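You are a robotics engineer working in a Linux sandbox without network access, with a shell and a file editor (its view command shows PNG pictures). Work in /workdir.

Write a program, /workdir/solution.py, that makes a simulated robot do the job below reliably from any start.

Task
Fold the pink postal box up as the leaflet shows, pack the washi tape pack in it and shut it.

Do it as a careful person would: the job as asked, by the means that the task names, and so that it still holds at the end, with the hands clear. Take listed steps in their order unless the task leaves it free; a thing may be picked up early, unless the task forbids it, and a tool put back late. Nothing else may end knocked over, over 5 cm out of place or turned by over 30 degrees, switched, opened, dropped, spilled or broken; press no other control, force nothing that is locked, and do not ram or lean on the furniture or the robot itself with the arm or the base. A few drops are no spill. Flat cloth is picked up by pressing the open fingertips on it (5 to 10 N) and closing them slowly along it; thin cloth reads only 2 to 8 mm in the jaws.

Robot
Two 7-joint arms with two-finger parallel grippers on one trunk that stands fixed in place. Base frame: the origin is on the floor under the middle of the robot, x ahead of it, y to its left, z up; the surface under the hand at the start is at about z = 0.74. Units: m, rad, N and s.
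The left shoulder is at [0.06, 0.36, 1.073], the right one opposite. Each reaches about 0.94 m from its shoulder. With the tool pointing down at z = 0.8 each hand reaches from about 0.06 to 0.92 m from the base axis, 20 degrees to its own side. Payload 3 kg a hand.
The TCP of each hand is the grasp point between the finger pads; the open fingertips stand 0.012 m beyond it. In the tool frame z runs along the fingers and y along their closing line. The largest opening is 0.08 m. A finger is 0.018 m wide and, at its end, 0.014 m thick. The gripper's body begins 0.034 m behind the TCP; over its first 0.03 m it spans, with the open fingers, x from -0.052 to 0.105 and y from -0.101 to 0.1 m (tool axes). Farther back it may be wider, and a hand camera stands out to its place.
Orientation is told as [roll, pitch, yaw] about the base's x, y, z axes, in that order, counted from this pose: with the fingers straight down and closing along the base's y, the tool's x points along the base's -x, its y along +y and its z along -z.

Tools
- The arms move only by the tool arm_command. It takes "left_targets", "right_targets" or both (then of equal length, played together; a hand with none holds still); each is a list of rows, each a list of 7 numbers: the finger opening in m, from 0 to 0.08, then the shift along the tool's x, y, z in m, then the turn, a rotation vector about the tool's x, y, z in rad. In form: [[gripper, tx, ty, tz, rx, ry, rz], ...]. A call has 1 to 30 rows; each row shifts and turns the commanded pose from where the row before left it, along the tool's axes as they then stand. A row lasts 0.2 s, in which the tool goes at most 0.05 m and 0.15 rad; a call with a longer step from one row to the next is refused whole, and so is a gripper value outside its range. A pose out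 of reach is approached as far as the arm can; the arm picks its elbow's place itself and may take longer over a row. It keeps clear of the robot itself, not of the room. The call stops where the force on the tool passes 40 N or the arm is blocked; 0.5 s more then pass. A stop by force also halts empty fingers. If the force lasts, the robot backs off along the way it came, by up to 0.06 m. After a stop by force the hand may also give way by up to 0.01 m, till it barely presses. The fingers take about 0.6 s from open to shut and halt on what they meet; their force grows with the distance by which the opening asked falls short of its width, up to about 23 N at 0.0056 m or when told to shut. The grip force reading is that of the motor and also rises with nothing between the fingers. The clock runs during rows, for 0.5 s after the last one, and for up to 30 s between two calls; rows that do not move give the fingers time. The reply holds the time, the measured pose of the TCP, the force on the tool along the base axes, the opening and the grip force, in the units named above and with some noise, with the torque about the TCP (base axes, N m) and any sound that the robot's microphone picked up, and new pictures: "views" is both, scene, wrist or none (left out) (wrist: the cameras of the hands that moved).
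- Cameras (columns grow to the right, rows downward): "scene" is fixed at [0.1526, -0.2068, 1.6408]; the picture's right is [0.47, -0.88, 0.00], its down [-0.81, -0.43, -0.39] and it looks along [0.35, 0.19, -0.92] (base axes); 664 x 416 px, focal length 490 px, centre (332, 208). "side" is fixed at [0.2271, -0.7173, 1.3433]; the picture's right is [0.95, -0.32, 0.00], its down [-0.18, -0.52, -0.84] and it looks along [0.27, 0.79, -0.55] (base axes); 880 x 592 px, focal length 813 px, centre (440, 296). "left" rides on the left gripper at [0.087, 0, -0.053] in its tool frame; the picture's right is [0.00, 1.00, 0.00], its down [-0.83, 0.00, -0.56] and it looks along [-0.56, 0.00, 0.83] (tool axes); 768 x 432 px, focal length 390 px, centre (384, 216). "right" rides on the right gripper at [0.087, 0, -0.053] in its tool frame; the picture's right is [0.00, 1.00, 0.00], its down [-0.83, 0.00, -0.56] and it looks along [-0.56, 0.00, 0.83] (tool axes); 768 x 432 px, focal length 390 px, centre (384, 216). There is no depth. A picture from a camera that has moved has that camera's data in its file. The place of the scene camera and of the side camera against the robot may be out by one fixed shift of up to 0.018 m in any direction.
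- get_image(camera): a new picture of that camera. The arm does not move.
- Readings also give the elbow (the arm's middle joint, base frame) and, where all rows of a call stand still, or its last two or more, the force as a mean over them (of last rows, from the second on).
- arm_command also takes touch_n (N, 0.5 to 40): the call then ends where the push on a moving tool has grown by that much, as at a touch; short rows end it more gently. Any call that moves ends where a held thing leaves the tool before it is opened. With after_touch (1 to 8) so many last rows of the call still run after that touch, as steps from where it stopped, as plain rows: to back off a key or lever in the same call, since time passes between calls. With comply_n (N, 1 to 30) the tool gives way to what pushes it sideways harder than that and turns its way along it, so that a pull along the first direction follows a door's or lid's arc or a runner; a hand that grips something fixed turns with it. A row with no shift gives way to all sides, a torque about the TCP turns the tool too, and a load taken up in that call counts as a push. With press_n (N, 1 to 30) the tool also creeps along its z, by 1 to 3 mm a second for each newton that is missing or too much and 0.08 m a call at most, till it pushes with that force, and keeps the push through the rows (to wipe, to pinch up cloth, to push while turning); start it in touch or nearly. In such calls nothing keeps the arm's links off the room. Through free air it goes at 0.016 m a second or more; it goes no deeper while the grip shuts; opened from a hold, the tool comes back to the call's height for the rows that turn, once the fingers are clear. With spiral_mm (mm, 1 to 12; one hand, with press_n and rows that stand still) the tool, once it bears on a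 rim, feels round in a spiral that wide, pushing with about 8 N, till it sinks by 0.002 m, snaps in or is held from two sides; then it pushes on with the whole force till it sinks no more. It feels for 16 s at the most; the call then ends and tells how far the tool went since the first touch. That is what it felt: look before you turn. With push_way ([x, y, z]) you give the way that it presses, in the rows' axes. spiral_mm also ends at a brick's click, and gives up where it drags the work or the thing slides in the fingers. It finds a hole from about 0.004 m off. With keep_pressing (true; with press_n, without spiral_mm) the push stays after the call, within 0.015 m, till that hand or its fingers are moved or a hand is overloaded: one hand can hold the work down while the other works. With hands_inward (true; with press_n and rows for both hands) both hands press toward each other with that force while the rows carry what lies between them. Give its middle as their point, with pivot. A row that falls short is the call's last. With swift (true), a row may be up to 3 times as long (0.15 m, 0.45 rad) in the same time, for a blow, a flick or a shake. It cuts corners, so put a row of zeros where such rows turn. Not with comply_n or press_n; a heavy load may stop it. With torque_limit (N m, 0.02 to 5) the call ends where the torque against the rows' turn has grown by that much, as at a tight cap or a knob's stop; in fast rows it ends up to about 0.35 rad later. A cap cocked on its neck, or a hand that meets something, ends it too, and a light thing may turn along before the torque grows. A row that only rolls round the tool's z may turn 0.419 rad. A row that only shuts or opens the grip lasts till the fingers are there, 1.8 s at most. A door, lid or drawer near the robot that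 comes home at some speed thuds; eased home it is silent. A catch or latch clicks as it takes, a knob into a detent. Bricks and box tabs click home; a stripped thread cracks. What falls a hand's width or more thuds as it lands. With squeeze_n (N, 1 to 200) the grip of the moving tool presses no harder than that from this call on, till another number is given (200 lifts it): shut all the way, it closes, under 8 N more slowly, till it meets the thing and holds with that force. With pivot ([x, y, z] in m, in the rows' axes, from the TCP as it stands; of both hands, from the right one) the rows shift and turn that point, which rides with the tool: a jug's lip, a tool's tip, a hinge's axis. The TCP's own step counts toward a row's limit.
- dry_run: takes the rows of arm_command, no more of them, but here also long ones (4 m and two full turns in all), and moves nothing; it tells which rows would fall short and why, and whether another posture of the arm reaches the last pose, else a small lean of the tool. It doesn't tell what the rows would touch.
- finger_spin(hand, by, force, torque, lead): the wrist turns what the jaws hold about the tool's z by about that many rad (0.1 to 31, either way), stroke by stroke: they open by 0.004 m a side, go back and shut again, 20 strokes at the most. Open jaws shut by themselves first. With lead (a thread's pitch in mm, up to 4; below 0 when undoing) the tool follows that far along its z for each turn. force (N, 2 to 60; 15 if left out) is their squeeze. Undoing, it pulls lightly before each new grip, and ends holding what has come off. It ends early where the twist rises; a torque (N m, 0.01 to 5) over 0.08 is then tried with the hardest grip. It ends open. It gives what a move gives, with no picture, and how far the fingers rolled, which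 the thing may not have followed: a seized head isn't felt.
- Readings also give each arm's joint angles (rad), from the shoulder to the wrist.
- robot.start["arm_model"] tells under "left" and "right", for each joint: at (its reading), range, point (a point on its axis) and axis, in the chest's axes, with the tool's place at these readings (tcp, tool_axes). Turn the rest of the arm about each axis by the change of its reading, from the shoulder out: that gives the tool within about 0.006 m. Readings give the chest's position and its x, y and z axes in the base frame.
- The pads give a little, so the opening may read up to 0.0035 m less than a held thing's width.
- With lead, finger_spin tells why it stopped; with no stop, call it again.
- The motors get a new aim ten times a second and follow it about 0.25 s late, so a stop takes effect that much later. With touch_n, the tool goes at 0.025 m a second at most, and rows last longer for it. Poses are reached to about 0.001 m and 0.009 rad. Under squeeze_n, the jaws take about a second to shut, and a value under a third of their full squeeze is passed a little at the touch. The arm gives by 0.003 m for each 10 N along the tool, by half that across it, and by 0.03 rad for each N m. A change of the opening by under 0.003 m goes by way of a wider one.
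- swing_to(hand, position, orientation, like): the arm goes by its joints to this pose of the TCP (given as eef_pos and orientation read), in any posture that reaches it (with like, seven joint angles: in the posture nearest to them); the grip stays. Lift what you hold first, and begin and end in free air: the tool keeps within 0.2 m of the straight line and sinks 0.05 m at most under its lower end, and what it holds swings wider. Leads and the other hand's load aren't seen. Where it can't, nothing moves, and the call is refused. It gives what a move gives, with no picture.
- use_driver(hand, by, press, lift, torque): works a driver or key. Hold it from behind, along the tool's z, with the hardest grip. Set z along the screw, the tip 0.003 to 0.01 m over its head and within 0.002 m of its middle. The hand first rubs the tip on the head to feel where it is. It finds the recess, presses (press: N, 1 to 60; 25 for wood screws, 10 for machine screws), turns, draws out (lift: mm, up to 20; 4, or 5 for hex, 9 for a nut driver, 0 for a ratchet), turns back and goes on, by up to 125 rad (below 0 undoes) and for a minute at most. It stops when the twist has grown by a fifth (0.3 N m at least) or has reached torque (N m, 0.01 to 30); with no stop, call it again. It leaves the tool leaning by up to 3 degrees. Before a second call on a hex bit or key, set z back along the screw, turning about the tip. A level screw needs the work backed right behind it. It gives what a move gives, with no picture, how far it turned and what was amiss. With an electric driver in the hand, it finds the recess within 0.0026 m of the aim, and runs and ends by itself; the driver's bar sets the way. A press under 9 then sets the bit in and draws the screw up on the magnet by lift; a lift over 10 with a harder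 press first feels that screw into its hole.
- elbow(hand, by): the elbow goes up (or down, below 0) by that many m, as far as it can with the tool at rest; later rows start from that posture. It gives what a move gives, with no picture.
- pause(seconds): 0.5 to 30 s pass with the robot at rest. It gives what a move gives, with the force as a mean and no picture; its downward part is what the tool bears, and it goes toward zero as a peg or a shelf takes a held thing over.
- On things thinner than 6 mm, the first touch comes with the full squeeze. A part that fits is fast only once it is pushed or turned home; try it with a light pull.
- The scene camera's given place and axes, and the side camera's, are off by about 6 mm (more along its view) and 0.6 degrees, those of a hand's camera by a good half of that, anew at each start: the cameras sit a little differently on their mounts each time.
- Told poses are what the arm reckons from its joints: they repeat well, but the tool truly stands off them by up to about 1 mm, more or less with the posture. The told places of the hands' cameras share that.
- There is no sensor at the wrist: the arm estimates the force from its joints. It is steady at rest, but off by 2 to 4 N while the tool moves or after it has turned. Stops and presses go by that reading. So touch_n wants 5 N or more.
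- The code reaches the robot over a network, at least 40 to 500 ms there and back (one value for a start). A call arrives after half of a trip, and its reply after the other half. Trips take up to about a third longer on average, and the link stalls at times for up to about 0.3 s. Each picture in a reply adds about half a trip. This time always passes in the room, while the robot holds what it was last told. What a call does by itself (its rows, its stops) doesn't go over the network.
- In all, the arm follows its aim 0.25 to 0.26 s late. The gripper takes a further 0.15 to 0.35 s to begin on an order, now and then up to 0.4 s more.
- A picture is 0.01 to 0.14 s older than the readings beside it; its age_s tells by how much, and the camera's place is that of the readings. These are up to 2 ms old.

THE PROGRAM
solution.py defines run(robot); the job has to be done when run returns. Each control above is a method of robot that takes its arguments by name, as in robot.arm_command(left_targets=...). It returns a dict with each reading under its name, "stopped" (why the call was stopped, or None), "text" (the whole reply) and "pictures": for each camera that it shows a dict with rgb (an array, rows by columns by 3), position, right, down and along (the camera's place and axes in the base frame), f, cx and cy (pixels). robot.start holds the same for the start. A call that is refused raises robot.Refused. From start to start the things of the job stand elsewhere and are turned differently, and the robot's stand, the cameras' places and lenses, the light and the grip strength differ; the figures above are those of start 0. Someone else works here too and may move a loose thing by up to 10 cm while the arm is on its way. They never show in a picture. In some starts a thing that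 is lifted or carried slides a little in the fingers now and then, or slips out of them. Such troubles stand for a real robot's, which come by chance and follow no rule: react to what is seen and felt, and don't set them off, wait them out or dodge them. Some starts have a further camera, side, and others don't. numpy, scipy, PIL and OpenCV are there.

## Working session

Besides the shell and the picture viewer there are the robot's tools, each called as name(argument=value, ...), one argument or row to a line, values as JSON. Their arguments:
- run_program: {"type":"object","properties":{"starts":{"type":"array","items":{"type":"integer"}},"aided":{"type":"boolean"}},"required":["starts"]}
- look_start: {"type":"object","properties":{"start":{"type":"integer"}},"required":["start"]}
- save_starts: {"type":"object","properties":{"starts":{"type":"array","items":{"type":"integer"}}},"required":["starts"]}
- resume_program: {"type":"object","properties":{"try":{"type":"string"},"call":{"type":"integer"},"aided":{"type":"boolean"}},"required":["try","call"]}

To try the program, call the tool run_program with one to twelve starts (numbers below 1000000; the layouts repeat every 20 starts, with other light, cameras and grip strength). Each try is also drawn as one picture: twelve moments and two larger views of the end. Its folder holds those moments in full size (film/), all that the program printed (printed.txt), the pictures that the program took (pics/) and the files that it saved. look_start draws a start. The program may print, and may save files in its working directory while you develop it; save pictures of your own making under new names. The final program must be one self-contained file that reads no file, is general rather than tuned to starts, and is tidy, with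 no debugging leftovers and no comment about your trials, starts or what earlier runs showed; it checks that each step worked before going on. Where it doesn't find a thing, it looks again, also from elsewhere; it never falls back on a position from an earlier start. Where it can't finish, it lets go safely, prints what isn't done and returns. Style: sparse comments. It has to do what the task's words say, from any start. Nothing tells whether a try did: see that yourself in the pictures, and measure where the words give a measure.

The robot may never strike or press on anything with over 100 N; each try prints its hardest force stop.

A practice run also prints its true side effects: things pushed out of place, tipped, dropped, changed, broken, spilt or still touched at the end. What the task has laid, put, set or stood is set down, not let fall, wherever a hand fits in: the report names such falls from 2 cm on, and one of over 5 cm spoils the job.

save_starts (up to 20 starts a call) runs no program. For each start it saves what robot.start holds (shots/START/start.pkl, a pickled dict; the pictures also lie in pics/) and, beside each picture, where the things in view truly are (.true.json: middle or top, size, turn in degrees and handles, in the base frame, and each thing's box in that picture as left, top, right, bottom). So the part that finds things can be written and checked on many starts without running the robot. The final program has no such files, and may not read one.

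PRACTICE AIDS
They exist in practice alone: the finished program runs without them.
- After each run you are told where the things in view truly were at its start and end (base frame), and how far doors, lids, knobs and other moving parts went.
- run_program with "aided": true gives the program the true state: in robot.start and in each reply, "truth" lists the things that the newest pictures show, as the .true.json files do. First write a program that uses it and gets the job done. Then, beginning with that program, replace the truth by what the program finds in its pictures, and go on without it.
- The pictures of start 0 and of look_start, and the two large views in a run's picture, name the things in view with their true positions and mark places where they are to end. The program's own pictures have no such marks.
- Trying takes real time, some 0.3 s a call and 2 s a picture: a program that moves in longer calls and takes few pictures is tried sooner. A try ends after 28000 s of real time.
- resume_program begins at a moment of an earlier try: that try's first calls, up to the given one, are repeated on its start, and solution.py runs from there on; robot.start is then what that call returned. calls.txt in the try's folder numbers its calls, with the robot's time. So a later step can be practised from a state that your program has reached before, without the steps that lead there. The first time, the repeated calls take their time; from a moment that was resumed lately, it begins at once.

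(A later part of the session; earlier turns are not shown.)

View /workdir/pics/m.png

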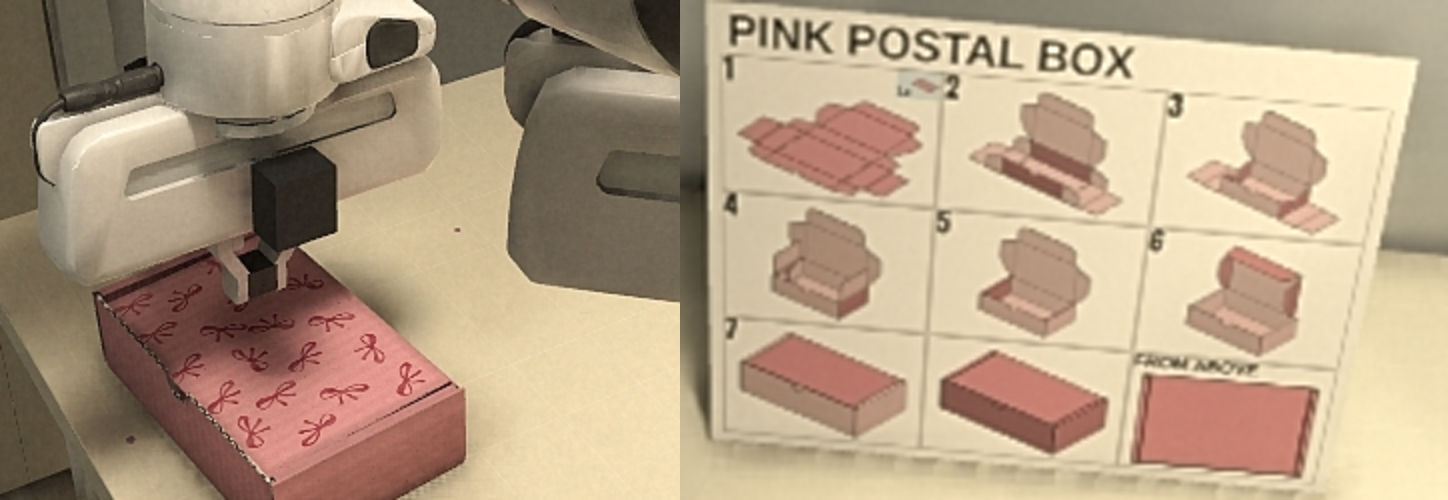

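```bash
cd /workdir && ls && ls src dev && cat src/a_geo.py src/b_arms.py
```

```text
dev
pics
runs
shots
solution.py
src
start0
dev:
arms.py
base0.py
base1.py
base2.py
base3.py
boxed.txt
brief.sh
build.py
clear.py
e12.py
e13.py
e14.py
e15.py
e16.py
e17.py
e18.py
e19.py
e20.py
e23.py
e24.py
e28.py
e30.py
e32.py
e34.py
e35.py
e38.py
e39.py
e40.py
e41.py
e42.py
e43.py
e51.py
e52.py
e53.py
e56.py
geo.py
last.sh
mk.sh
mont.py
rect.py
s3.py
s3_old.py
sides.py
sim.py
steps.py
t1.py
t2.py
up.txt
wrap.py
x1.py

src:
a_geo.py
b_arms.py
c_stub.py
d_job.py
"""Folds the pink postal box, packs the washi tape pack in it and shuts it.

Lengths are in mm and angles in degrees. The box's frame lies under the middle of its base,
with u along the front wall, v toward the lid and z up. A hand's pose is that of the point
between its fingertips.
"""
import re

import cv2
import numpy as np
from numpy.linalg import inv, norm
from scipy.spatial.transform import Rotation

L, R = 'left', 'right'
OTHER = {L: R, R: L}
SIDE = {L: -1, R: 1}
X, Y, Z = np.eye(3)
TABLE = 740


class Trouble(Exception):
    """A step went wrong in a way that another attempt may mend."""


class Unfinished(Exception):
    """A step stays undone."""


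# Geometry

def cos(a):
    return np.cos(np.radians(a))


def sin(a):
    return np.sin(np.radians(a))


def atan(y, x):
    return np.degrees(np.arctan2(y, x))


def wrap(a, period=360):
    return (a + period / 2) % period - period / 2


def frame(p=(0, 0, 0), axes=np.eye(3)):
    m = np.eye(4)
    m[:3, :3], m[:3, 3] = axes, p
    return m


def shift(x=0, y=0, z=0):
    return frame((x, y, z))


def up(z):
    return shift(z=z)


def spin(vector):
    return cv2.Rodrigues(np.array(vector, float))[0]


def rotvec(m):
    return Rotation.from_matrix(m[:3, :3]).as_rotvec()


def turn(axis, angle, about=(0, 0, 0)):
    axes = spin(np.multiply(axis, np.radians(angle)))
    return frame(about - axes @ about, axes)


def put(m, points):
    return np.asarray(points, float) @ m[:3, :3].T + m[:3, 3]


def lying(x, y, yaw):
    return shift(x, y, TABLE) @ turn(Z, yaw)


def yaw_of(m):
    return atan(m[1, 0], m[0, 0])


def tool(p, camera, lean=0, toward=0, at=(0, 0, 0)):
    """A hand pointing down with its point `at` on p; `camera` and `toward` are azimuths."""
    axes = turn((-sin(toward), cos(toward), 0), lean) @ turn(Z, camera) @ np.diag([1., -1, -1, 1])
    return frame(p) @ axes @ frame(np.negative(at))


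TCP = up(-12.2)
DOWN = np.diag([-1., 1, -1])
FRONT_CREASE = (0, -53.5, 1)


def blank():
    """Each panel's parent, a point on its crease, the crease's axis and the panel's outline."""
    def mirrored(half):
        return half + [(-u, v) for u, v in half[::-1]]

    panels = {
        'base': (None, None, None, mirrored([(90.7, -53.5), (90.7, 53.5)])),
        'front': ('base', FRONT_CREASE, -X, mirrored([(88.4, -100.5), (88.4, -53.5)])),
        'back': ('base', (0, 53.5, 1), X, mirrored([(88.4, 53.5), (88.4, 101.4)])),
        'lid': ('back', (0, 101.4, 1), X, mirrored([(82.5, 101.4), (82.5, 206)])),
        'tuck': ('lid', (0, 206, 1), X, mirrored([(78, 206), (78, 228), (72, 242), (58, 248)])),
    }
    for side, s in SIDE.items():
        for name, parent, outline in (
                ('front ear', 'front', [(88.4, -56), (88.4, -99), (112, -97), (137, -82), (137, -56)]),
                ('back ear', 'back', [(88.4, 56), (137, 56), (137, 82), (112, 97), (88.4, 99)]),
                ('wall', 'base', [(90.7, -53.5), (138.8, -53.5), (138.8, 53.5), (90.7, 53.5)]),
                ('rim', f'{side} wall', [(138.8, -52), (143.6, -52), (143.6, 52), (138.8, 52)]),
                ('lining', f'{side} rim', [(143.6, -51), (188.5, -48), (188.5, 48), (143.6, 51)]),
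                ('wing', 'lid', [(82.5, 103), (92.5, 107.4), (102.5, 116.4), (112.5, 129.4), (122, 148),
                                 (122, 187), (82.5, 200)])):
            crease = (s * outline[0][0], 0, 1)
            panels[f'{side} {name}'] = (parent, crease, -s * Y, [(s * u, v) for u, v in outline][::s])
    return panels


PANELS = blank()


def folded(**angles):
    """Where the creases' angles take each panel from its place in the flat blank."""
    frames = {}
    for name, (parent, at, axis, _) in PANELS.items():
        frames[name] = frames[parent] @ turn(axis, angles.get(name, 0), at) if parent else np.eye(4)
    return frames


# Arms

class Chain:
    """One arm's joints."""

    def __init__(self, model, chest):
        self.zero = np.array(model['at'])
        self.limits = np.transpose(model['range'])
        self.points = put(chest, np.multiply(model['point'], 1000))
        axes = np.array(model['axis']) @ chest[:3, :3].T
        self.axes = axes / norm(axes, axis=1)[:, None]
        tool_axes = Rotation.from_matrix(np.transpose(model['tool_axes'])).as_matrix()
        self.tcp = chest @ frame(np.multiply(model['tcp'], 1000), tool_axes)

    def forward(self, q):
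        m, points, axes = np.eye(4), [], []
        for point, axis, angle in zip(self.points, self.axes, np.degrees(q - self.zero)):
            points.append(put(m, point))
            axes.append(m[:3, :3] @ axis)
            m = m @ turn(axis, angle, point)
        return m @ self.tcp, np.array(points), np.array(axes)

    def posture(self, goal):
        """Joint angles that reach the goal with the elbow a little outward, or None."""
        outward = np.sign(self.points[0, 1]) * np.cross(Z, put(goal, (0, 0, -210)) - self.points[0])
        outward /= norm(outward)
        for roll in (-.8, -2.8, 1.2):
            q = np.array([-.5, .3, 1., 2.3, -.4, .9, roll])
            for weight in [.1] * 60 + [0] * 20:
                m, p, a = self.forward(q)
                miss = np.r_[goal[:3, 3] - m[:3, 3], 300 * rotvec(goal @ inv(m)),
                             weight * (110 - outward @ (p[3] - p[0]))]
                if np.abs(miss).max() < .3:
                    return q
                elbow = np.cross(a, p[3] - p) @ outward * (np.arange(7) < 3)
                slope = np.c_[np.cross(a, m[:3, 3] - p), 300 * a, weight * elbow]
                step = np.linalg.solve(slope @ slope.T + 30 * np.eye(7), slope @ miss)
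                q = np.clip(q + np.clip(step, -.3, .3), self.limits[0] + .05, self.limits[1] - .05)
        return None


class Arms:
    """Moves the hands through poses that are given in the box's frame."""

    NOISE = np.diag([.6] * 3 + [.004] * 3) ** 2

    def __init__(self, robot):
        self.robot = robot
        self.reply = start = robot.start
        chest = frame(np.multiply(start['chest position'], 1000),
                      Rotation.from_matrix(np.transpose(start['chest axes'])).as_matrix())
        self.chains = {h: Chain(start['arm_model'][h], chest) for h in SIDE}
        self.box = lying(0, 0, 0)
        self.aim, self.doubt, self.held = {}, {}, {}
        self.opening = {h: min(80, self.width(h)) for h in SIDE}
        for h in SIDE:
            self.resync(h)

    def width(self, h):
        return self.reply[f'{h}_grip_width'] * 1000

    def reading(self, h):
        axes = Rotation.from_euler('xyz', self.reply[f'{h}_orientation']).as_matrix() @ DOWN
        return frame(np.multiply(self.reply[f'{h}_eef_pos'], 1000), axes)

    def aimed(self, h):
        return inv(self.box) @ self.aim[h] @ inv(TCP)

    def actual(self, h):
        return inv(self.box) @ self.reading(h) @ inv(TCP)

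    def resync(self, h, slack=0):
        self.aim[h] = self.reading(h)
        self.doubt[h] = self.NOISE + np.diag([slack ** 2] * 3 + [0] * 3)

    def track(self, h, moved, free):
        """Rows count from the commanded pose, which isn't told: estimate it from free-air readings."""
        lever = np.eye(6)
        lever[:3, 3:] = np.cross(moved, np.eye(3))
        self.doubt[h] = doubt = lever @ self.doubt[h] @ lever.T + self.NOISE / 100
        if free:
            aim, seen = self.aim[h], self.reading(h)
            miss = np.r_[seen[:3, 3] - aim[:3, 3], rotvec(seen @ inv(aim))]
            trust = inv(doubt + self.NOISE)
            if miss @ trust @ miss > 40:
                return self.resync(h)
            step = doubt @ trust @ miss
            self.aim[h] = frame(aim[:3, 3] + step[:3], spin(step[3:]) @ aim[:3, :3])
            self.doubt[h] = doubt - doubt @ trust @ doubt

    def call(self, control, **arguments):
        try:
            self.reply = getattr(self.robot, control)(**arguments)
        except self.robot.Refused as refusal:
            raise Trouble(str(refusal))
        return self.reply['text']

    def check_grips(self):
        for h, least in self.held.items():
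            if self.width(h) < least:
                raise Trouble(f'the {h} hand has lost its grip')

    def subdivide(self, ways, step, swivel):
        paths = {h: [(self.aim[h], self.opening[h])] for h in ways}
        for stops in zip(*ways.values()):
            legs = {}
            for h, stop in zip(ways, stops):
                start, opening = paths[h][-1]
                pose, opening = stop if isinstance(stop, tuple) else (stop, opening)
                leg = inv(start) @ self.box @ pose @ TCP
                legs[h] = (start, leg[:3, 3], rotvec(leg), opening)
            count = int(np.ceil(max(max(1, norm(d) / step, norm(r) / swivel) for _, d, r, _ in legs.values())))
            for h, (start, d, r, opening) in legs.items():
                paths[h] += [(start @ frame(d * t, spin(r * t)), opening) for t in np.arange(1, count + 1) / count]
        return {h: path[1:] for h, path in paths.items()}

    def play(self, ways, step=40, swivel=.14, free=(), **options):
        """Takes each hand through its poses, or pairs of pose and opening; returns what was told."""
        paths, told = self.subdivide(ways, step, swivel), ''
        while any(paths.values()):
            rows, before, done = {}, dict(self.aim), 30
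            for h, path in paths.items():
                for pose, opening in path[:done]:
                    leg = inv(self.aim[h]) @ pose
                    row = np.r_[np.clip(opening, 0, 80) / 1000, leg[:3, 3] / 1000, rotvec(leg)]
                    rows.setdefault(f'{h}_targets', []).append(row.tolist())
                    self.aim[h], self.opening[h] = pose, opening
            text = self.call('arm_command', **rows, **options)
            told += text
            if self.reply['stopped'] or 'out of reach' in text:
                for h in SIDE if 'limit' in text else ways:
                    self.resync(h)
                if 'touch_n' in options:
                    break
                if 'left the tool' not in text:
                    raise Trouble(self.reply['stopped'] or 'a pose is out of reach')
                # A flap that leaves the fingers ends a call too.
                row = re.search(r'stopped in row (\d+)', text)
                done = max(1, int(row[1]) - 1) if row else done
            else:
                for h in ways:
                    if 'press_n' in options:
                        self.resync(h, 10)
                    self.track(h, (self.aim[h] - before[h])[:3, 3], h in free)
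            self.check_grips()
            paths = {h: path[done:] for h, path in paths.items()}
        return told

    def go(self, h, *stops, **options):
        return self.play({h: stops}, **options)

    def fly(self, h, *stops, **options):
        """Like go, for a move that ends in free air."""
        return self.go(h, *stops, free=[h], **options)

    def grip(self, h, opening):
        self.held.pop(h, None)
        self.go(h, (self.aimed(h), opening))

    def seize(self, h, least, most):
        self.grip(h, 0)
        if not least < self.width(h) < most:
            raise Trouble(f'the {h} hand has missed its grip')
        self.held[h] = least

    def press(self, h, force, rows=10, opening=None, **options):
        stop = self.aimed(h), self.opening[h] if opening is None else opening
        return self.go(h, *[stop] * rows, press_n=force, **options)

    def wait(self, seconds):
        self.call('pause', seconds=seconds)
        self.check_grips()

    def within_reach(self, h, pose, nearest=310):
        """The pose, moved along the table so that its wrist is neither too near its shoulder nor too far."""
        way = (put(pose, -220 * Z) - put(inv(self.box), self.chains[h].points[0])) * (1, 1, 0)
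        return frame(way * (np.clip(norm(way), nearest, 795) / norm(way) - 1)) @ pose

    def rise(self, h, height=130):
        here = self.aimed(h)
        self.fly(h, up(45) @ here, self.within_reach(h, up(height) @ here))

    def swing(self, h, pose):
        pose = self.within_reach(h, pose)
        goal = self.box @ pose @ TCP
        posture = self.chains[h].posture(goal)
        if posture is None:
            return self.fly(h, pose)
        try:
            self.call('swing_to', hand=h, position=(goal[:3, 3] / 1000).tolist(), like=posture.tolist(),
                      orientation=Rotation.from_matrix(goal[:3, :3] @ DOWN).as_euler('xyz').tolist())
        except Trouble:
            return self.fly(h, pose)
        self.resync(h)
        if self.reply['stopped']:
            raise Trouble(self.reply['stopped'])

    def park(self, h):
        self.swing(h, inv(self.box) @ tool((430, -400 * SIDE[h], TABLE + 220), -135 * SIDE[h]))
```

```bash
cd /workdir && cat src/c_stub.py src/d_job.py
```

```text
class Eyes(Arms):
    def __init__(self, robot):
        super().__init__(robot)
        self.angles = dict.fromkeys(PANELS, 0.)
        self.locked = set()
        self.edge = self.end = self.pack = None

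    def around(self, h, azimuth, centre, radius=200, height=215):
        x, y, z = put(self.box, centre)
        pose = inv(self.box) @ tool((x + radius * cos(azimuth), y + radius * sin(azimuth), z + height), azimuth)
        way = inv(self.aimed(h)) @ pose
        if norm(way[:3, 3]) > 30 or norm(rotvec(way)) > .2:
            self.swing(h, pose)

    def view(self, *hands):
        askew = wrap(yaw_of(self.box) + 90)
        for h in hands:
            self.around(h, askew * (abs(askew) < 55) - 90 * SIDE[h], 30 * Y)

    def look(self, *hands, find=()):
        self.snap(hands, find)
        b = self.T['pink postal box']
        self.box = lying(b['centre'][0] * 1000, b['centre'][1] * 1000, b['yaw'])
        self.angles.update(self.true)

    def find_pack(self, *hands):
        self.snap(hands, ['pack'])
        b = self.T['washi tape pack']
        self.pack = lying(b['centre'][0] * 1000, b['centre'][1] * 1000, b['yaw'])

    def review(self):
        self.view(L, R)
        self.look(L, R)

    def survey(self):
        for h in SIDE:
            self.park(h)
        self.look()
        self.find_pack()
        for azimuth in (50, 140):
            for h in SIDE:
                self.around(h, -azimuth * SIDE[h], 60 * Y, 190, 235)
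            self.look(L, R)
        self.park(R)
        x, y = np.array(self.T['letter rack']['centre'][:2]) * 1000
        self.edge, self.end = x - 200, y + 675


# The job

def flap(name, slope, along):
    """A frame on the crease of a wing or the tuck flap, x along the flat flap, for a lid at that slope."""
    lid = folded(back=84, lid=slope - 84)['lid']
    if name == 'tuck':
        return lid @ shift(along, 206, 1) @ turn(Z, 90)
    return lid @ shift(82.5 * SIDE[name], 101.4 + along, 1) @ turn(Z, 90 - 90 * SIDE[name])


def hook(crease, length, angle, s, slack=0):
    """One pad under the flap's edge and the other fingertip on its face."""
    lean = 35 - .35 * angle
    gap = (15 * cos(lean + angle) + 1.8) / sin(lean + angle)
    edge = length * cos(angle), 0, length * sin(angle)
    return crease @ tool(edge, -90 * s, lean, 0, (0, s * (.9 - gap / 2), -15)), gap + slack


def poke(crease, angle, s, radius=31):
    """The outer fingertip behind the raised flap."""
    spot = radius * cos(angle) + sin(angle), 0, radius * sin(angle) - cos(angle)
    return crease @ tool(spot, -90 * s, np.interp(angle, [80, 120], [10, 0]), 0, (0, -9 * s, 0)), 18


def on_edge(h, u, v=-53.5, lean=22):
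    """A pinch on the front wall from above, leaning toward the hand's own side."""
    return tool((u * SIDE[h], v, 28), 90 - 90 * SIDE[h], lean, 90 - 90 * SIDE[h])


class Job(Eyes):
    def __init__(self, robot):
        super().__init__(robot)
        self.holder = self.grasp = self.resting = None

    def work(self):
        def within(name, low, high):
            return lambda: low < self.angles[name] < high

        def ears(h):
            return [(f'folding the {h} {end} ear in', lambda end=end: self.fold_ear(h, end),
                     within(f'{h} {end} ear', 68, 130)) for end in ('back', 'front')]

        def side(h):
            return f'locking the {h} side wall', lambda: self.fold_side(h), lambda: h in self.locked

        def wing(h):
            return f'folding the {h} lid wing', lambda: self.fold_wing(h), within(f'{h} wing', 78, 130)

        steps = [
            ('finding the box', self.survey, lambda: self.edge is not None),
            ('moving the pack aside', self.clear_pack, self.pack_is_aside),
            ('folding the front wall', self.fold_front, within('front', 72, 110)),
            ('folding the back wall', self.fold_back, within('back', 70, 110)),
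            *ears(R), *ears(L), side(L), side(R), wing(R), wing(L),
            ('packing the washi tape', self.pack_tape, self.pack_is_in),
            ('folding the tuck flap', self.raise_lid, within('lid', -35, 100)),
            ('shutting the lid', self.shut_lid, self.is_shut),
        ]
        for number, (name, do, done) in enumerate(steps):
            if not self.attempt(name, do, done):
                raise Unfinished(', '.join(step[0] for step in steps[number:]))

    def attempt(self, name, do, done):
        troubled = False
        for _ in range(5):
            try:
                if troubled:
                    self.withdraw()
                    self.review()
                troubled = False
                if not done():
                    do()
                if done():
                    return True
                print(f'{name}: not done yet')
            except Trouble as trouble:
                print(f'{name}: {trouble}')
                troubled = True
        return False

    # Holding the box

    def spot(self, x, nearest, farthest, yaw=-90, inset=270):
        """A place for the box: near x, within those distances of the table's edge, and clear of its end."""
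        y = min(-40, self.end - inset)
        return lying(np.clip(x, self.edge + nearest, self.edge + farthest), y, yaw)

    def hover(self, h, pose, *find):
        """Goes to a pose over the box and looks, until the box is where the hand expects it."""
        for _ in range(4):
            self.swing(h, pose)
            expected = self.aimed(h)
            self.look(L, R, find=find)
            if norm((self.aimed(h) - expected)[:3, 3]) < 15:
                return
        raise Trouble("the box doesn't stay where it is")

    def hold(self, h, grasp, place):
        """Holds the box by a wall at that place, with the other hand looking on."""
        if self.holder != h or not np.allclose(grasp, self.grasp):
            self.release()
            self.view(OTHER[h])
            self.hover(h, up(130) @ grasp)
            self.fly(h, (up(60) @ grasp, 40), up(30) @ grasp, grasp, step=25)
            self.seize(h, .8, 10)
            self.holder, self.grasp, self.resting = h, grasp, self.box @ grasp
        self.carry(place)
        self.view(OTHER[h])
        self.look(OTHER[h])
        if norm((self.aimed(h) - grasp)[:3, 3]) > 12:
            raise Trouble('the box has slid in the fingers')

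    def carry(self, place):
        h, way = self.holder, inv(self.box) @ place
        if norm(way[:3, 3]) > 12 or abs(yaw_of(way)) > 4:
            grasp = self.aimed(h)
            self.go(h, up(4) @ grasp, way @ up(4) @ grasp, way @ grasp, step=20, swivel=.08)
            self.box, self.resting = place, place @ grasp

    def release(self):
        h, self.holder = self.holder, None
        if h:
            self.grip(h, 30)
            self.rise(h)

    def withdraw(self):
        """Sets down what is held, lets go and takes both hands up."""
        self.held.clear()
        for h in sorted(SIDE, key=lambda hand: hand == self.holder):
            self.resync(h)
            here = self.aimed(h)
            if h == self.holder:
                if here[2, 3] > 34:
                    self.go(h, inv(self.box) @ self.resting, step=15)
                self.release()
                continue
            if self.opening[h] == 0 and self.width(h) > 30:
                self.go(h, up(10 - here[2, 3]) @ here, step=5, touch_n=10)
            if self.width(h) > .5:
                self.grip(h, max(self.opening[h], self.width(h) + 12))
            if here[2, 3] < 190:
                self.fly(h, self.aimed(h) @ up(-50), step=15)
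                self.fly(h, up(max(0, 200 - self.aimed(h)[2, 3])) @ self.aimed(h))

    # The pack

    def lift_pack(self):
        """Takes the pack across its middle with the left hand; returns that grasp."""
        def grasp():
            return inv(self.box) @ tool(self.pack[:3, 3] + 10 * Z, wrap(yaw_of(self.pack) - 105, 180) + 105)

        self.grip(L, 75)
        for _ in range(4):
            self.swing(L, up(150) @ grasp())
            self.find_pack(L)
            if norm((self.aimed(L) - grasp())[:2, 3]) < 15:
                break
        self.fly(L, up(40) @ grasp(), grasp(), step=30)
        self.seize(L, 36, 50)
        return grasp()

    def set_pack(self, pose):
        self.go(L, pose, step=4)
        self.grip(L, 52)
        self.fly(L, up(150) @ pose)
        self.pack = lying(*(self.box @ pose)[:2, 3], yaw_of(self.box @ pose))
        self.find_pack(L)

    def siding(self):
        y = self.end - 48
        return min(self.edge + 340, 60 + np.sqrt(775 ** 2 - (360 - y) ** 2)), y

    def pack_is_aside(self):
        return norm(self.pack[:2, 3] - self.siding()) < 20 and abs(wrap(yaw_of(self.pack), 180)) < 20

    def clear_pack(self):
        grasp = self.lift_pack()
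        goal = inv(self.box) @ tool((*self.siding(), TABLE + 9.5), 180)
        self.fly(L, up(14) @ grasp, up(14) @ goal, step=25)
        self.set_pack(goal)

    def pack_is_in(self):
        corners = put(inv(self.box) @ self.pack, [(u, v, 0) for u in (-62, 62) for v in (-22, 22)])
        return (np.abs(corners[:, :2]) < (88, 56)).all()

    def pack_tape(self):
        self.find_pack(L)
        x, y = self.box[:2, 3]
        if y > self.pack[1, 3] - 205:
            self.hold(R, on_edge(R, 55), lying(x, self.pack[1, 3] - 230, -90))
        self.release()
        self.view(R)
        grasp = self.lift_pack()
        goal = tool((0, -1, 12), 180)
        self.fly(L, up(14) @ grasp, shift(-200, 0, 12) @ goal, step=25)
        self.look(R)
        self.fly(L, up(52) @ self.aimed(L), up(60) @ goal, up(8) @ goal, step=25)
        self.set_pack(goal)

    # The flat blank

    def slide(self, goal):
        """Cages the flat blank between two fingertips in opposite corners and slides it toward the goal."""
        def pin(h, box, corner, z, slack=6):
            camera = -160 * SIDE[h]
            c, s = abs(cos(camera - yaw_of(box))), abs(sin(camera - yaw_of(box)))
            spot = np.multiply(corner, (137 + slack + 8.6 * c + 13 * s, 52 + slack + 8.6 * s + 13 * c))
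            return inv(self.box) @ tool(put(box, (*spot, z)), camera)

        def stage(t, angle):
            middle = put(self.box, 30 * Y) + (put(goal, 30 * Y) - put(self.box, 30 * Y)) * min(1, 1.5 * t)
            return lying(*middle[:2], yaw_of(self.box) + angle * t) @ shift(0, -30)

        wanted, choices = wrap(yaw_of(goal) - yaw_of(self.box)), []
        for corner in np.array([(-1, 1), (-1, -1), (1, 1), (1, -1)]):
            bearing = wrap(yaw_of(self.box) + atan(*corner[::-1] * (67, 152)) - 90)
            if abs(bearing) < 85:
                angle = np.clip(bearing + wanted, -85, 85) - bearing
                ends = [(h, pin(h, stage(t, angle), -SIDE[h] * corner, 0)) for h in SIDE for t in (0, .67, 1)]
                short = sum(norm(self.within_reach(h, pose, 275) - pose) for h, pose in ends)
                choices.append((abs(angle) - .1 * corner.prod() * wanted - short, angle, {L: corner, R: -corner}))
        _, angle, corners = max(choices, key=lambda choice: choice[0])
        for h in SIDE:
            self.grip(h, 0)
        self.swing(R, pin(R, self.box, corners[R], 140))
        self.hover(L, pin(L, self.box, corners[L], 140))
        self.play({h: [pin(h, self.box, corners[h], z) for z in (30, 4)] for h in SIDE}, step=25, free=SIDE)
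        level = {h: self.feel(h) + .8 for h in SIDE}
        if max(level.values()) > 2.3:
            raise Trouble('a fingertip has landed on the card')
        height = dict(level)
        legs = int(np.ceil((1.5 * norm((goal - self.box)[:3, 3]) + 3 * abs(angle)) / 45))
        for leg in range(legs + 1):
            stages = [stage(max(0, leg - part) / legs, angle) for part in (.67, .33, 0)]
            self.play({h: [pin(h, box, corners[h], height[h], 2) for box in stages] for h in SIDE}, step=8, free=SIDE)
            for h in SIDE:
                height[h] = level[h] + np.clip(.6 * (height[h] - self.actual(h)[2, 3]), -.6, .6)
        self.box = stage(1, angle)
        for h in SIDE:
            self.rise(h)

    def feel(self, h):
        above = self.aimed(h)
        self.go(h, up(-1.5 - above[2, 3]) @ above, step=.4, touch_n=7)
        level = self.actual(h)[2, 3]
        self.fly(h, above)
        return level

    def bring_to_edge(self):
        """Slides the blank until its front wall overhangs the table, so that a finger gets under it."""
        for _ in range(7):
            self.view(L, R)
            self.look(L, R)
            goal = self.spot(0, 76, 76)
            overhang = self.edge - put(self.box, (-40, -100.5, 0))[0]
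            askew = abs(wrap(yaw_of(self.box) + 90))
            if 14 < overhang - askew / 2 < 34 and askew < 10 and abs((self.box - goal)[1, 3]) < 40:
                return
            try:
                self.slide(goal if askew < 55 else lying(self.edge + 145, self.end - 305, -90))
            except Trouble as trouble:
                print(f'sliding the blank: {trouble}')
                self.withdraw()
        raise Trouble("the blank doesn't come to the table's edge")

    # Folding: every crease is taken well past square, as the card springs back

    def fold_front(self):
        def finger(angle, radius):
            toe = -40, -53.5 - radius * cos(angle), .7 + radius * sin(angle)
            return tool(toe, 90, np.interp(angle, [0, 60], [25, 30]), -90, 8.7 * X)

        if self.angles['front'] < 20:
            self.bring_to_edge()
        thumb = tool((10, 38, 2), -90, 38, 90, -8.7 * X)
        self.grip(R, 80)
        self.hover(R, up(130) @ thumb)
        self.fly(R, up(25) @ thumb, up(3) @ thumb)
        self.press(R, 16, 5, push_way=(-self.aim[R][2, :3]).tolist(), keep_pressing=True)
        self.look(L)
        if norm((self.aimed(R) - thumb)[:3, 3]) > 10:
            raise Trouble('the blank has moved')
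        start = finger(-10 if self.angles['front'] < 20 else 12, 54)
        self.grip(L, 30)
        self.swing(L, shift(-90, 0, 150) @ start)
        self.fly(L, up(50) @ start, shift(0, -4, 16) @ start, start, step=20)
        if self.angles['front'] < 20:
            self.go(L, *[finger(*at) for at in ((-10, 45), (-7, 41.5), (-1, 39.5), (6, 39), (13, 39))], step=3)
        self.go(L, *[finger(angle, 38) for angle in (*range(22, 143, 10), 147, 147, 147)], step=8)
        self.wait(10)
        self.fly(L, *[finger(angle, 38) for angle in range(132, 50, -15)], shift(-10, -10, 50) @ finger(57, 38),
                 self.within_reach(L, shift(-130, 0, 110) @ finger(57, 38)))
        self.rise(R)
        self.view(L, R)
        self.look(L, R, find=['front'])

    def fold_back(self):
        """The left hand lifts the blank by its front wall; the right takes a wing and pleats the back wall up."""
        def fork(p, slope, outward, dip, gap):
            return frame(p) @ turn(X, slope) @ turn(Z, -outward) @ turn(X, dip - 90) @ tool(
                (0, 0, 0), 0, at=(0, 1 - gap / 2, 0))

        def wing(height, slope, back=0, lid=0):
            return put(up(height) @ turn(X, slope, FRONT_CREASE) @ folded(back=back, lid=lid)['lid'], (102, 166, 1))

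        def pleat(backs, most=90):
            ways = {L: [], R: []}
            for back in backs:
                height = np.interp(back, [20, 60], [20, 0])
                slope = np.interp(back, [4, 10, 40, 65], [18, 17, 7, 0])
                lid = min(most, np.interp(back, [4, 10, 20, 40, 65, 90, 110, 160], [6, 22, 28, 28, 8, -28, -55, -117]))
                ways[L].append(up(height) @ turn(X, np.interp(back, [60, 110], [0, 12]), FRONT_CREASE) @ grasp)
                ways[R].append(fork(wing(height, slope, back, lid), slope + back + lid, 25, 0, 2))
            self.play(ways)

        self.hold(L, on_edge(L, -18, lean=11), self.spot(370, 80, 140, -92))
        grasp, sag = self.aimed(L), -21.4
        v = wing(110, sag)[1]
        self.swing(R, fork((140, v, 170), -15, 90, 54, 70))
        self.play({L: [up(110) @ turn(X, sag / 2, FRONT_CREASE) @ grasp],
                   R: [(fork((140, v, 60), -15, 90, 54, 70), 70)]}, free=[R])
        self.go(R, *[fork((u, v, 13), -15, 90, 54, 70) for u in (135, 108)], step=10)
        parts = np.linspace(0, 1, 13)[1:]
        self.play({L: [up(110 - 90 * t) @ turn(X, sag / 2 * (1 - t), FRONT_CREASE) @ grasp for t in parts],
                   R: [fork(wing(110 - 90 * t, sag + (18 - sag) * t, 4 * t, 6 * t) - 18 * (1 - t) * Z,
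                            43 * t - 15, 90 - 65 * t, 54 - 50 * t, 70) for t in parts]})
        self.go(R, *[(fork(wing(20, 18, 4, 6), 28, 25, 0, gap), gap) for gap in (55, 40, 25, 12, 5)], step=8)
        self.seize(R, .6, 5)
        pleat([7, *range(10, 111, 10), *np.linspace(120, 158, 6)])
        self.wait(30)
        pleat(np.linspace(150, 90, 7), -55)
        self.go(L, grasp)
        self.grip(R, 50)
        self.fly(R, shift(60) @ self.aimed(R), shift(60, 0, 80) @ self.aimed(R))
        self.angles.update({'back': 84, 'lid': -60, 'left back ear': -12, 'right back ear': -12})
        self.view(R)
        self.look(R, find=['back', 'lid'])

    def hold_for(self, h):
        if h == L and self.holder != R:
            self.release()
            self.view(L)
            self.find_pack(L)
            if not self.pack_is_aside():
                self.clear_pack()
        yaw, inset = {L: (-90, 345), R: (-70, 270)}[h]
        self.hold(OTHER[h], on_edge(OTHER[h], 55), self.spot(430, 105, 190, yaw, inset))

    def fold_ear(self, h, end):
        s, e, name = SIDE[h], 1 if end == 'back' else -1, f'{h} {end} ear'

        def finger(angle, off=0):
            normal = np.array([s * sin(angle), e * cos(angle), 0])
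            lean = s * (27 - angle / 30), 5 + 3 * normal[1] if e > 0 else 6 * normal[1]
            radius = np.interp(angle, [0, 90], [41, 33]) + off / 2
            spot = s * (88.4 + radius * cos(angle)), e * (54 - radius * sin(angle)), 14 + angle / 50
            camera = -90 + s * (e > 0) * np.interp(angle, [60, 150], [18, 0])
            return tool(spot + normal * (np.abs(normal) @ (12, 8.6, 0) + 1 + off), camera, norm(lean), atan(*lean[::-1]))

        self.hold_for(h)
        start = finger(0, 19 + 6 * e)
        self.swing(h, up(90) @ start @ up(-70))
        self.fly(h, (start @ up(-70), 0))
        self.go(h, start, *[finger(angle) for angle in (*range(0, 90, 15), *np.linspace(90, 152, 6))])
        self.wait(3)
        self.fly(h, *[finger(angle) for angle in np.linspace(132, 60, 5)], finger(60) @ up(-70),
                 up(70) @ finger(60) @ up(-70))
        self.angles[name] = 87
        self.view(h)
        self.look(h, find=[name])

    def fold_side(self, h):
        s, holder = SIDE[h], OTHER[h]

        def finger(u, z, lean, gap=0, depth=13):
            return tool((s * u, -15, z), -90, lean, 90 - 90 * s, (0, s * (gap / 2 + depth), 0)), gap

        def under(roll):
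            u, z = 279 * cos(roll) - 188, 279 * sin(roll)
            return finger(u + np.sqrt(97 ** 2 - (54 - z) ** 2) - 7.5, 26, 32)

        def rolled(roll):
            return turn(Y, -s * roll, (-188 * s, 0, 0)) @ grasp

        self.hold_for(h)
        grasp = self.aimed(holder)
        self.swing(h, finger(215, 170, 33)[0])
        # Tilting the box lets the finger under the wall, which then rides up on it.
        self.play({holder: [rolled(8)], h: [finger(215, 70, 33)]}, free=[h])
        self.go(h, finger(205, 24, 32), finger(179, 24, 32), step=12)
        self.play({holder: [rolled(roll) for roll in range(7, -1, -1)], h: [under(roll) for roll in range(7, -1, -1)]})
        self.go(h, *[finger(83.2 + 97 * cos(a), 97 * sin(a) - 28, 32) for a in range(38, 75, 6)])
        self.go(h, finger(103, 71, 29), finger(97, 77, 25), finger(91, 82, 21))
        self.go(h, *[finger(88 - 40 * sin(a), 52 + 34 * cos(a), 20 - a / 10) for a in range(10, 61, 10)])
        # The fingers straddle the doubled wall, squeeze it and press its tabs home.
        self.go(h, *[finger(62, z, 13, gap, 0) for z, gap in ((66, 10), (65, 25), (65, 40), *[(64, 54)] * 3)])
        self.go(h, *[finger(62, z, lean, gap, 0) for z, lean, gap in (
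            (58, 13, 54), (53, 13, 54), (51, 13, 48), (49, 13, 42), (48, 12, 36), (47, 12, 36), (36, 9, 36),
            (19, 0, 36), (12, 0, 36))], step=6)
        heard = self.go(h, *[finger(92.5 - gap, 12, 0, gap, 0) for gap in (30, 24, 18, 13, 7.3, 7.3, 7.3)])
        for u, gap in ((85, 7.6), (85.8, 6), (84.2, 7.6), (86.6, 6), (85, 9), (86, 3)):
            if 'click' not in heard:
                heard += self.go(h, finger(u, 7, 0, gap, 0))
                heard += self.go(h, *[finger(u, -6, 0, gap, 0)] * 8, step=.7, touch_n=36)
        self.go(h, finger(85, 9, 0, 7.6, 0))
        self.grip(h, 20)
        self.fly(h, finger(78, 90, 0, 20, 0), finger(130, 160, 0, 20, 0))
        parts = [f'{h} {part}' for part in ('wall', 'rim', 'lining')]
        self.angles.update(dict.fromkeys(parts, 90))
        if 'click' in heard:
            self.locked.add(h)
        self.view(h)
        self.look(h, find=[] if h in self.locked else parts)

    def fold_wing(self, h):
        def crease(angle=0, low=85, high=130):
            return flap(h, np.interp(angle, [low, high], [12, -19]), 60)

        s = SIDE[h]
        self.hold_for(h)
        start, opening = hook(crease(), 44, 0, s, 40)
        self.swing(h, up(110) @ start)
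        self.fly(h, (up(70) @ start, opening))
        self.go(h, start, *[hook(crease(), 39.5, 0, s, slack) for slack in (40, 25, 12, 4)], step=20)
        self.go(h, *[hook(crease(), 39.5, angle, s) for angle in np.linspace(0, 66, 8)])
        self.go(h, *[poke(crease(angle), angle, s, 19 + angle / 10) for angle in np.linspace(80, 110, 4)])
        self.go(h, *[poke(crease(angle), angle, s) for angle in np.linspace(120, 162, 6)])
        self.wait(5)
        self.go(h, *[poke(crease(angle, 105, 140), angle, s) for angle in np.linspace(150, 80, 6)])
        self.fly(h, up(60) @ self.aimed(h), shift(40 * s, 0, 100) @ self.aimed(h))
        self.angles.update({f'{h} wing': 95, 'lid': -70})
        self.view(h)
        self.look(h, find=[f'{h} wing', 'lid'])

    def raise_lid(self):
        """Folds the tuck flap and pulls the lid upright by it."""
        def by_flap(slope, gap=0):
            tuck = min(66, 142 - slope)
            return flap('tuck', slope, -45) @ tool((26 * cos(tuck), 0, 26 * sin(tuck)), 90, 90 - tuck), gap

        yaw = np.interp(self.edge, [325, 510], [-85, -42])
        self.hold(R, tool((88.3, -30, 28), -90, 10, -90), self.spot(400, 110, 150, yaw, 200))
        crease = flap('tuck', 16, -45)
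        start, opening = hook(crease, 46, 0, -1, 40)
        self.swing(L, up(110) @ start)
        self.fly(L, (up(70) @ start, opening))
        self.go(L, start, *[hook(crease, 42, 0, -1, slack) for slack in (40, 25, 12, 4)], step=20)
        self.go(L, *[hook(flap('tuck', 16 + angle / 10, -45), 42, angle, -1) for angle in np.linspace(0, 66, 8)])
        self.go(L, *[poke(flap('tuck', 22, -45), angle, -1, min(32, 21 + angle / 10))
                     for angle in (*np.linspace(80, 125, 6), 105, 85)], by_flap(25, 18))
        self.seize(L, .6, 5)
        self.go(L, *[by_flap(slope) for slope in np.linspace(30, 110, 11)])
        self.wait(8)
        self.go(L, by_flap(100), by_flap(92), by_flap(86))
        self.grip(L, 30)
        self.fly(L, self.aimed(L) @ up(-30), shift(-100, 0, 20) @ self.aimed(L) @ up(-40))
        self.release()
        self.angles.update(lid=2, tuck=60)
        self.view(L, R)
        self.look(L, R, find=['lid', 'tuck'])

    def shut_lid(self):
        def astride(slope, tuck, radius, gap, lean):
            spot = put(folded(back=90, lid=slope - 90, tuck=tuck)['tuck'], (0, 206 + radius, 0))
            return tool(spot, 0, lean, -90, (0, gap / 2, 0)) @ flip, gap

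        def pinch(tuck, slope=92):
            lean = np.interp(tuck, [120, 170], [30, 0])
            gap = 27 * sin(tuck) / cos(lean) + np.interp(tuck, [60, 100, 175], [20, 4, 2])
            return astride(slope, tuck, 27, gap, slope - 90 - lean)

        def guide(slope, tuck=114, gap=27):
            return astride(slope, tuck, 17, gap, max(-52, slope + tuck - 255))

        def on_lid(slope, lean, gap):
            spot = put(folded(back=90, lid=slope - 90)['lid'], (0, 101.4 + radius, 0))
            return tool(spot, 0, lean, -90, (0, -gap / 2, 0)) @ flip, gap

        h = L if norm(put(self.box, 215 * Y)[:2] - self.chains[L].points[0, :2]) < 790 else R
        flip = turn(Z, 180 * (h == L))
        self.park(OTHER[h])
        self.grip(h, 44)
        self.look(h, find=['lid', 'tuck'])
        slope, tuck = self.angles['back'] + self.angles['lid'], self.angles['tuck']
        start = pinch(tuck - 25, slope)
        self.swing(h, up(110) @ start[0])
        self.fly(h, start)
        self.go(h, *[pinch(tuck + (110 - tuck) * t, slope + (92 - slope) * t) for t in np.linspace(0, 1, 7)])
        self.go(h, *[pinch(angle) for angle in (*np.linspace(118, 160, 7), 160)])
        self.wait(3)
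        self.go(h, *[pinch(angle) for angle in (*np.linspace(160, 115, 5), 100)])
        # Held a little past square, the flap comes down behind the front wall.
        self.go(h, guide(92, 100, 36), *[guide(angle) for angle in range(98, 135, 7)])
        self.go(h, *[guide(angle) for angle in (140, 146, 151, 155, 159, 163, 166)])
        radius = norm(put(self.aimed(h) @ flip, (0, -13.5, 0))[1:] - (53.5, 49))
        self.go(h, on_lid(167, 20, 33), on_lid(168, 14, 39), on_lid(169, 8, 55), on_lid(170, 5, 55))
        self.go(h, *[on_lid(angle, 3, 55) for angle in (174, 177, 180, 182)])
        self.go(h, *[on_lid(182, -4, gap) for gap in (40, 25, 10, 0)])
        self.press(h, 14)
        self.fly(h, up(10) @ self.aimed(h), up(130) @ self.aimed(h))
        self.angles.update(back=90, lid=90, tuck=95)
        self.view(L, R)
        self.wait(3)
        self.look(L, R, find=['lid'])

    def is_shut(self):
        return self.angles['back'] + self.angles['lid'] > 176


def run(robot):
    job = Job(robot)
    try:
        job.work()
        print('The box is folded, packed and shut.')
    except Unfinished as rest:
        try:
            job.withdraw()
        except Trouble as trouble:
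            print(f'letting go: {trouble}')
        print(f'Not done: {rest}.')
```

```bash
cd /workdir && cat dev/build.py dev/x1.py dev/brief.sh dev/last.sh dev/clear.py; ls runs | tail -20
```

```text
"""python dev/build.py [final] [stub] [halt] [last=NAME] [from=RUNDIR:N:NAME]"""
import sys,os,re
os.chdir('/workdir'); A=dict((a.split('=',1)+[1])[:2] for a in sys.argv[1:])
s=''.join(open('src/'+f).read() for f in ('a_geo.py','b_arms.py','c_stub.py' if 'stub' in A else 'c_eyes.py','d_job.py'))
if 'final' not in A:
    first,state=[],None
    if 'from' in A:
        d,n,name=A['from'].split(':'); first=[name]; state=open(f'runs/{d}/state{n}.pkl','rb').read()
    s+=open('dev/wrap.py').read()+re.search(r'ARM=.*\n',open('dev/base3.py').read())[0]+f"FIRST={first!r}; STATE={state!r}; LAST={A.get('last')!r}; HALT={'halt' in A}\n"
    if 'extra' in A: s+=open('dev/'+A['extra']+'.py').read()
open('solution.py','w').write(s); compile(s,'solution.py','exec')
def run(robot):
    j=Dev(robot); vars(j).update({k:v for k,v in pickle.loads(STATE).items() if k not in ('aim','doubt','opening','held')}); j.opening={L:7.3,R:0}
    h=L; s=-1
    def finger(u, z, gap, v=-15, lean=0): return tool((s * u, v, z), -90, lean, 90 - 90 * s, (0, s * (gap / 2), 0)), gap
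    def show(): j.log('    ',{k[5:]:round(v,1) for k,v in j.true.items() if k.startswith('left') and 'wing' not in k})
    j.look(L,R)
    for z in (6,5,4,3,2,1,0,-1,-2):
        j.go(h,finger(85,z,7.3),step=.5); show()
    j.look(L,R)
cd /workdir; date +%T; for d in $(ls -d runs/*/ | tail -${1:-1}); do echo == $d; grep -B${2:-2} "TROUBLE\|UNFIN\|DONE" $d/log.txt | cut -c1-260; grep STEP $d/log.txt | tail -1; grep -A12 Traceback $d/printed.txt | tail -5; done
cd /workdir; date +%T; for d in $(ls -d runs/*/ | tail -${1:-1}); do echo == $d $(ls $d/pics | grep -v json | grep -v ^000 | tr '\n' ' '); cat $d/log.txt | tail -${2:-200}; done
import sys; sys.path[:0]=['/workdir','/workdir/dev']
from sim import HAND,FING,ConvexHull
from solution import *
def area(name,step=4):
    o=np.array(PANELS[name][3],np.float32); g=np.mgrid[o[:,0].min():o[:,0].max():step,o[:,1].min():o[:,1].max():step].reshape(2,-1).T
    g=[p for p in g if cv2.pointPolygonTest(o,tuple(map(float,p)),False)>=0]
    for a,b in zip(o,np.roll(o,1,0)): g+=list(np.linspace(a,b,int(norm(a-b)/2)+2))
    return np.c_[np.array(g),np.ones(len(g))]
AREA={n:area(n) for n in PANELS}
HULL={n:ConvexHull(p).equations for n,p in HAND.items()}; FH=ConvexHull(FING).equations
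def clearance(pose,gap,angles,names):
    F=folded(**angles); P=put(inv(pose),np.vstack([put(F[n],AREA[n]) for n in names]))
    o={n:(P@e[:,:3].T+e[:,3]).max(1).min() for n,e in HULL.items()}
    Q=np.c_[P[:,0],abs(P[:,1])-gap/2,P[:,2]]; o['fing']=(Q@FH[:,:3].T+FH[:,3]).max(1).min()
    return o
if __name__=='__main__':
  s=e=1
  for tw in (0,-15,-30):
   for ln in (27,):
    def finger(angle, off=0):
        normal = np.array([s * sin(angle), e * cos(angle), 0])
        lean = s * (ln - angle / 30), 5 + 3 * normal[1] if e > 0 else 6 * normal[1]
        r=np.interp(angle,[0,90],[41,33])+off/2; spot = s * (88.4 + r * cos(angle)), e * (54 - r * sin(angle)), 14 + angle / 50
        return tool(spot + normal * (np.abs(normal) @ (12, 8.6, 0) + 1 + off), -90-tw*np.interp(angle,[60,150],[1,0]), norm(lean), atan(*lean[::-1]))
    print(tw,ln)
    for back,slope in ((84,14),(80,20),(78,28)):
        A=dict(back=back,lid=slope-back,front=90); out=[]
        for p in [finger(0,22)@up(-40),finger(0,22)]+[finger(a) for a in (0,30,60,90,120,152)]:
            c=clearance(p,0,A,['right wing','lid','back','front']); k=min(c,key=c.get); out.append(f'{k}{c[k]:.0f}')
        print('   ',back,slope,*out)
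055_start0
055_start9
056_start1
056_start14
057_start16
058_start16
059_start16
060_start16
061_start16
062_start0
062_start11
062_start14
062_start5
063_start11
064_start0
064_start11
064_start5
065_start0
065_start11
065_start5
```

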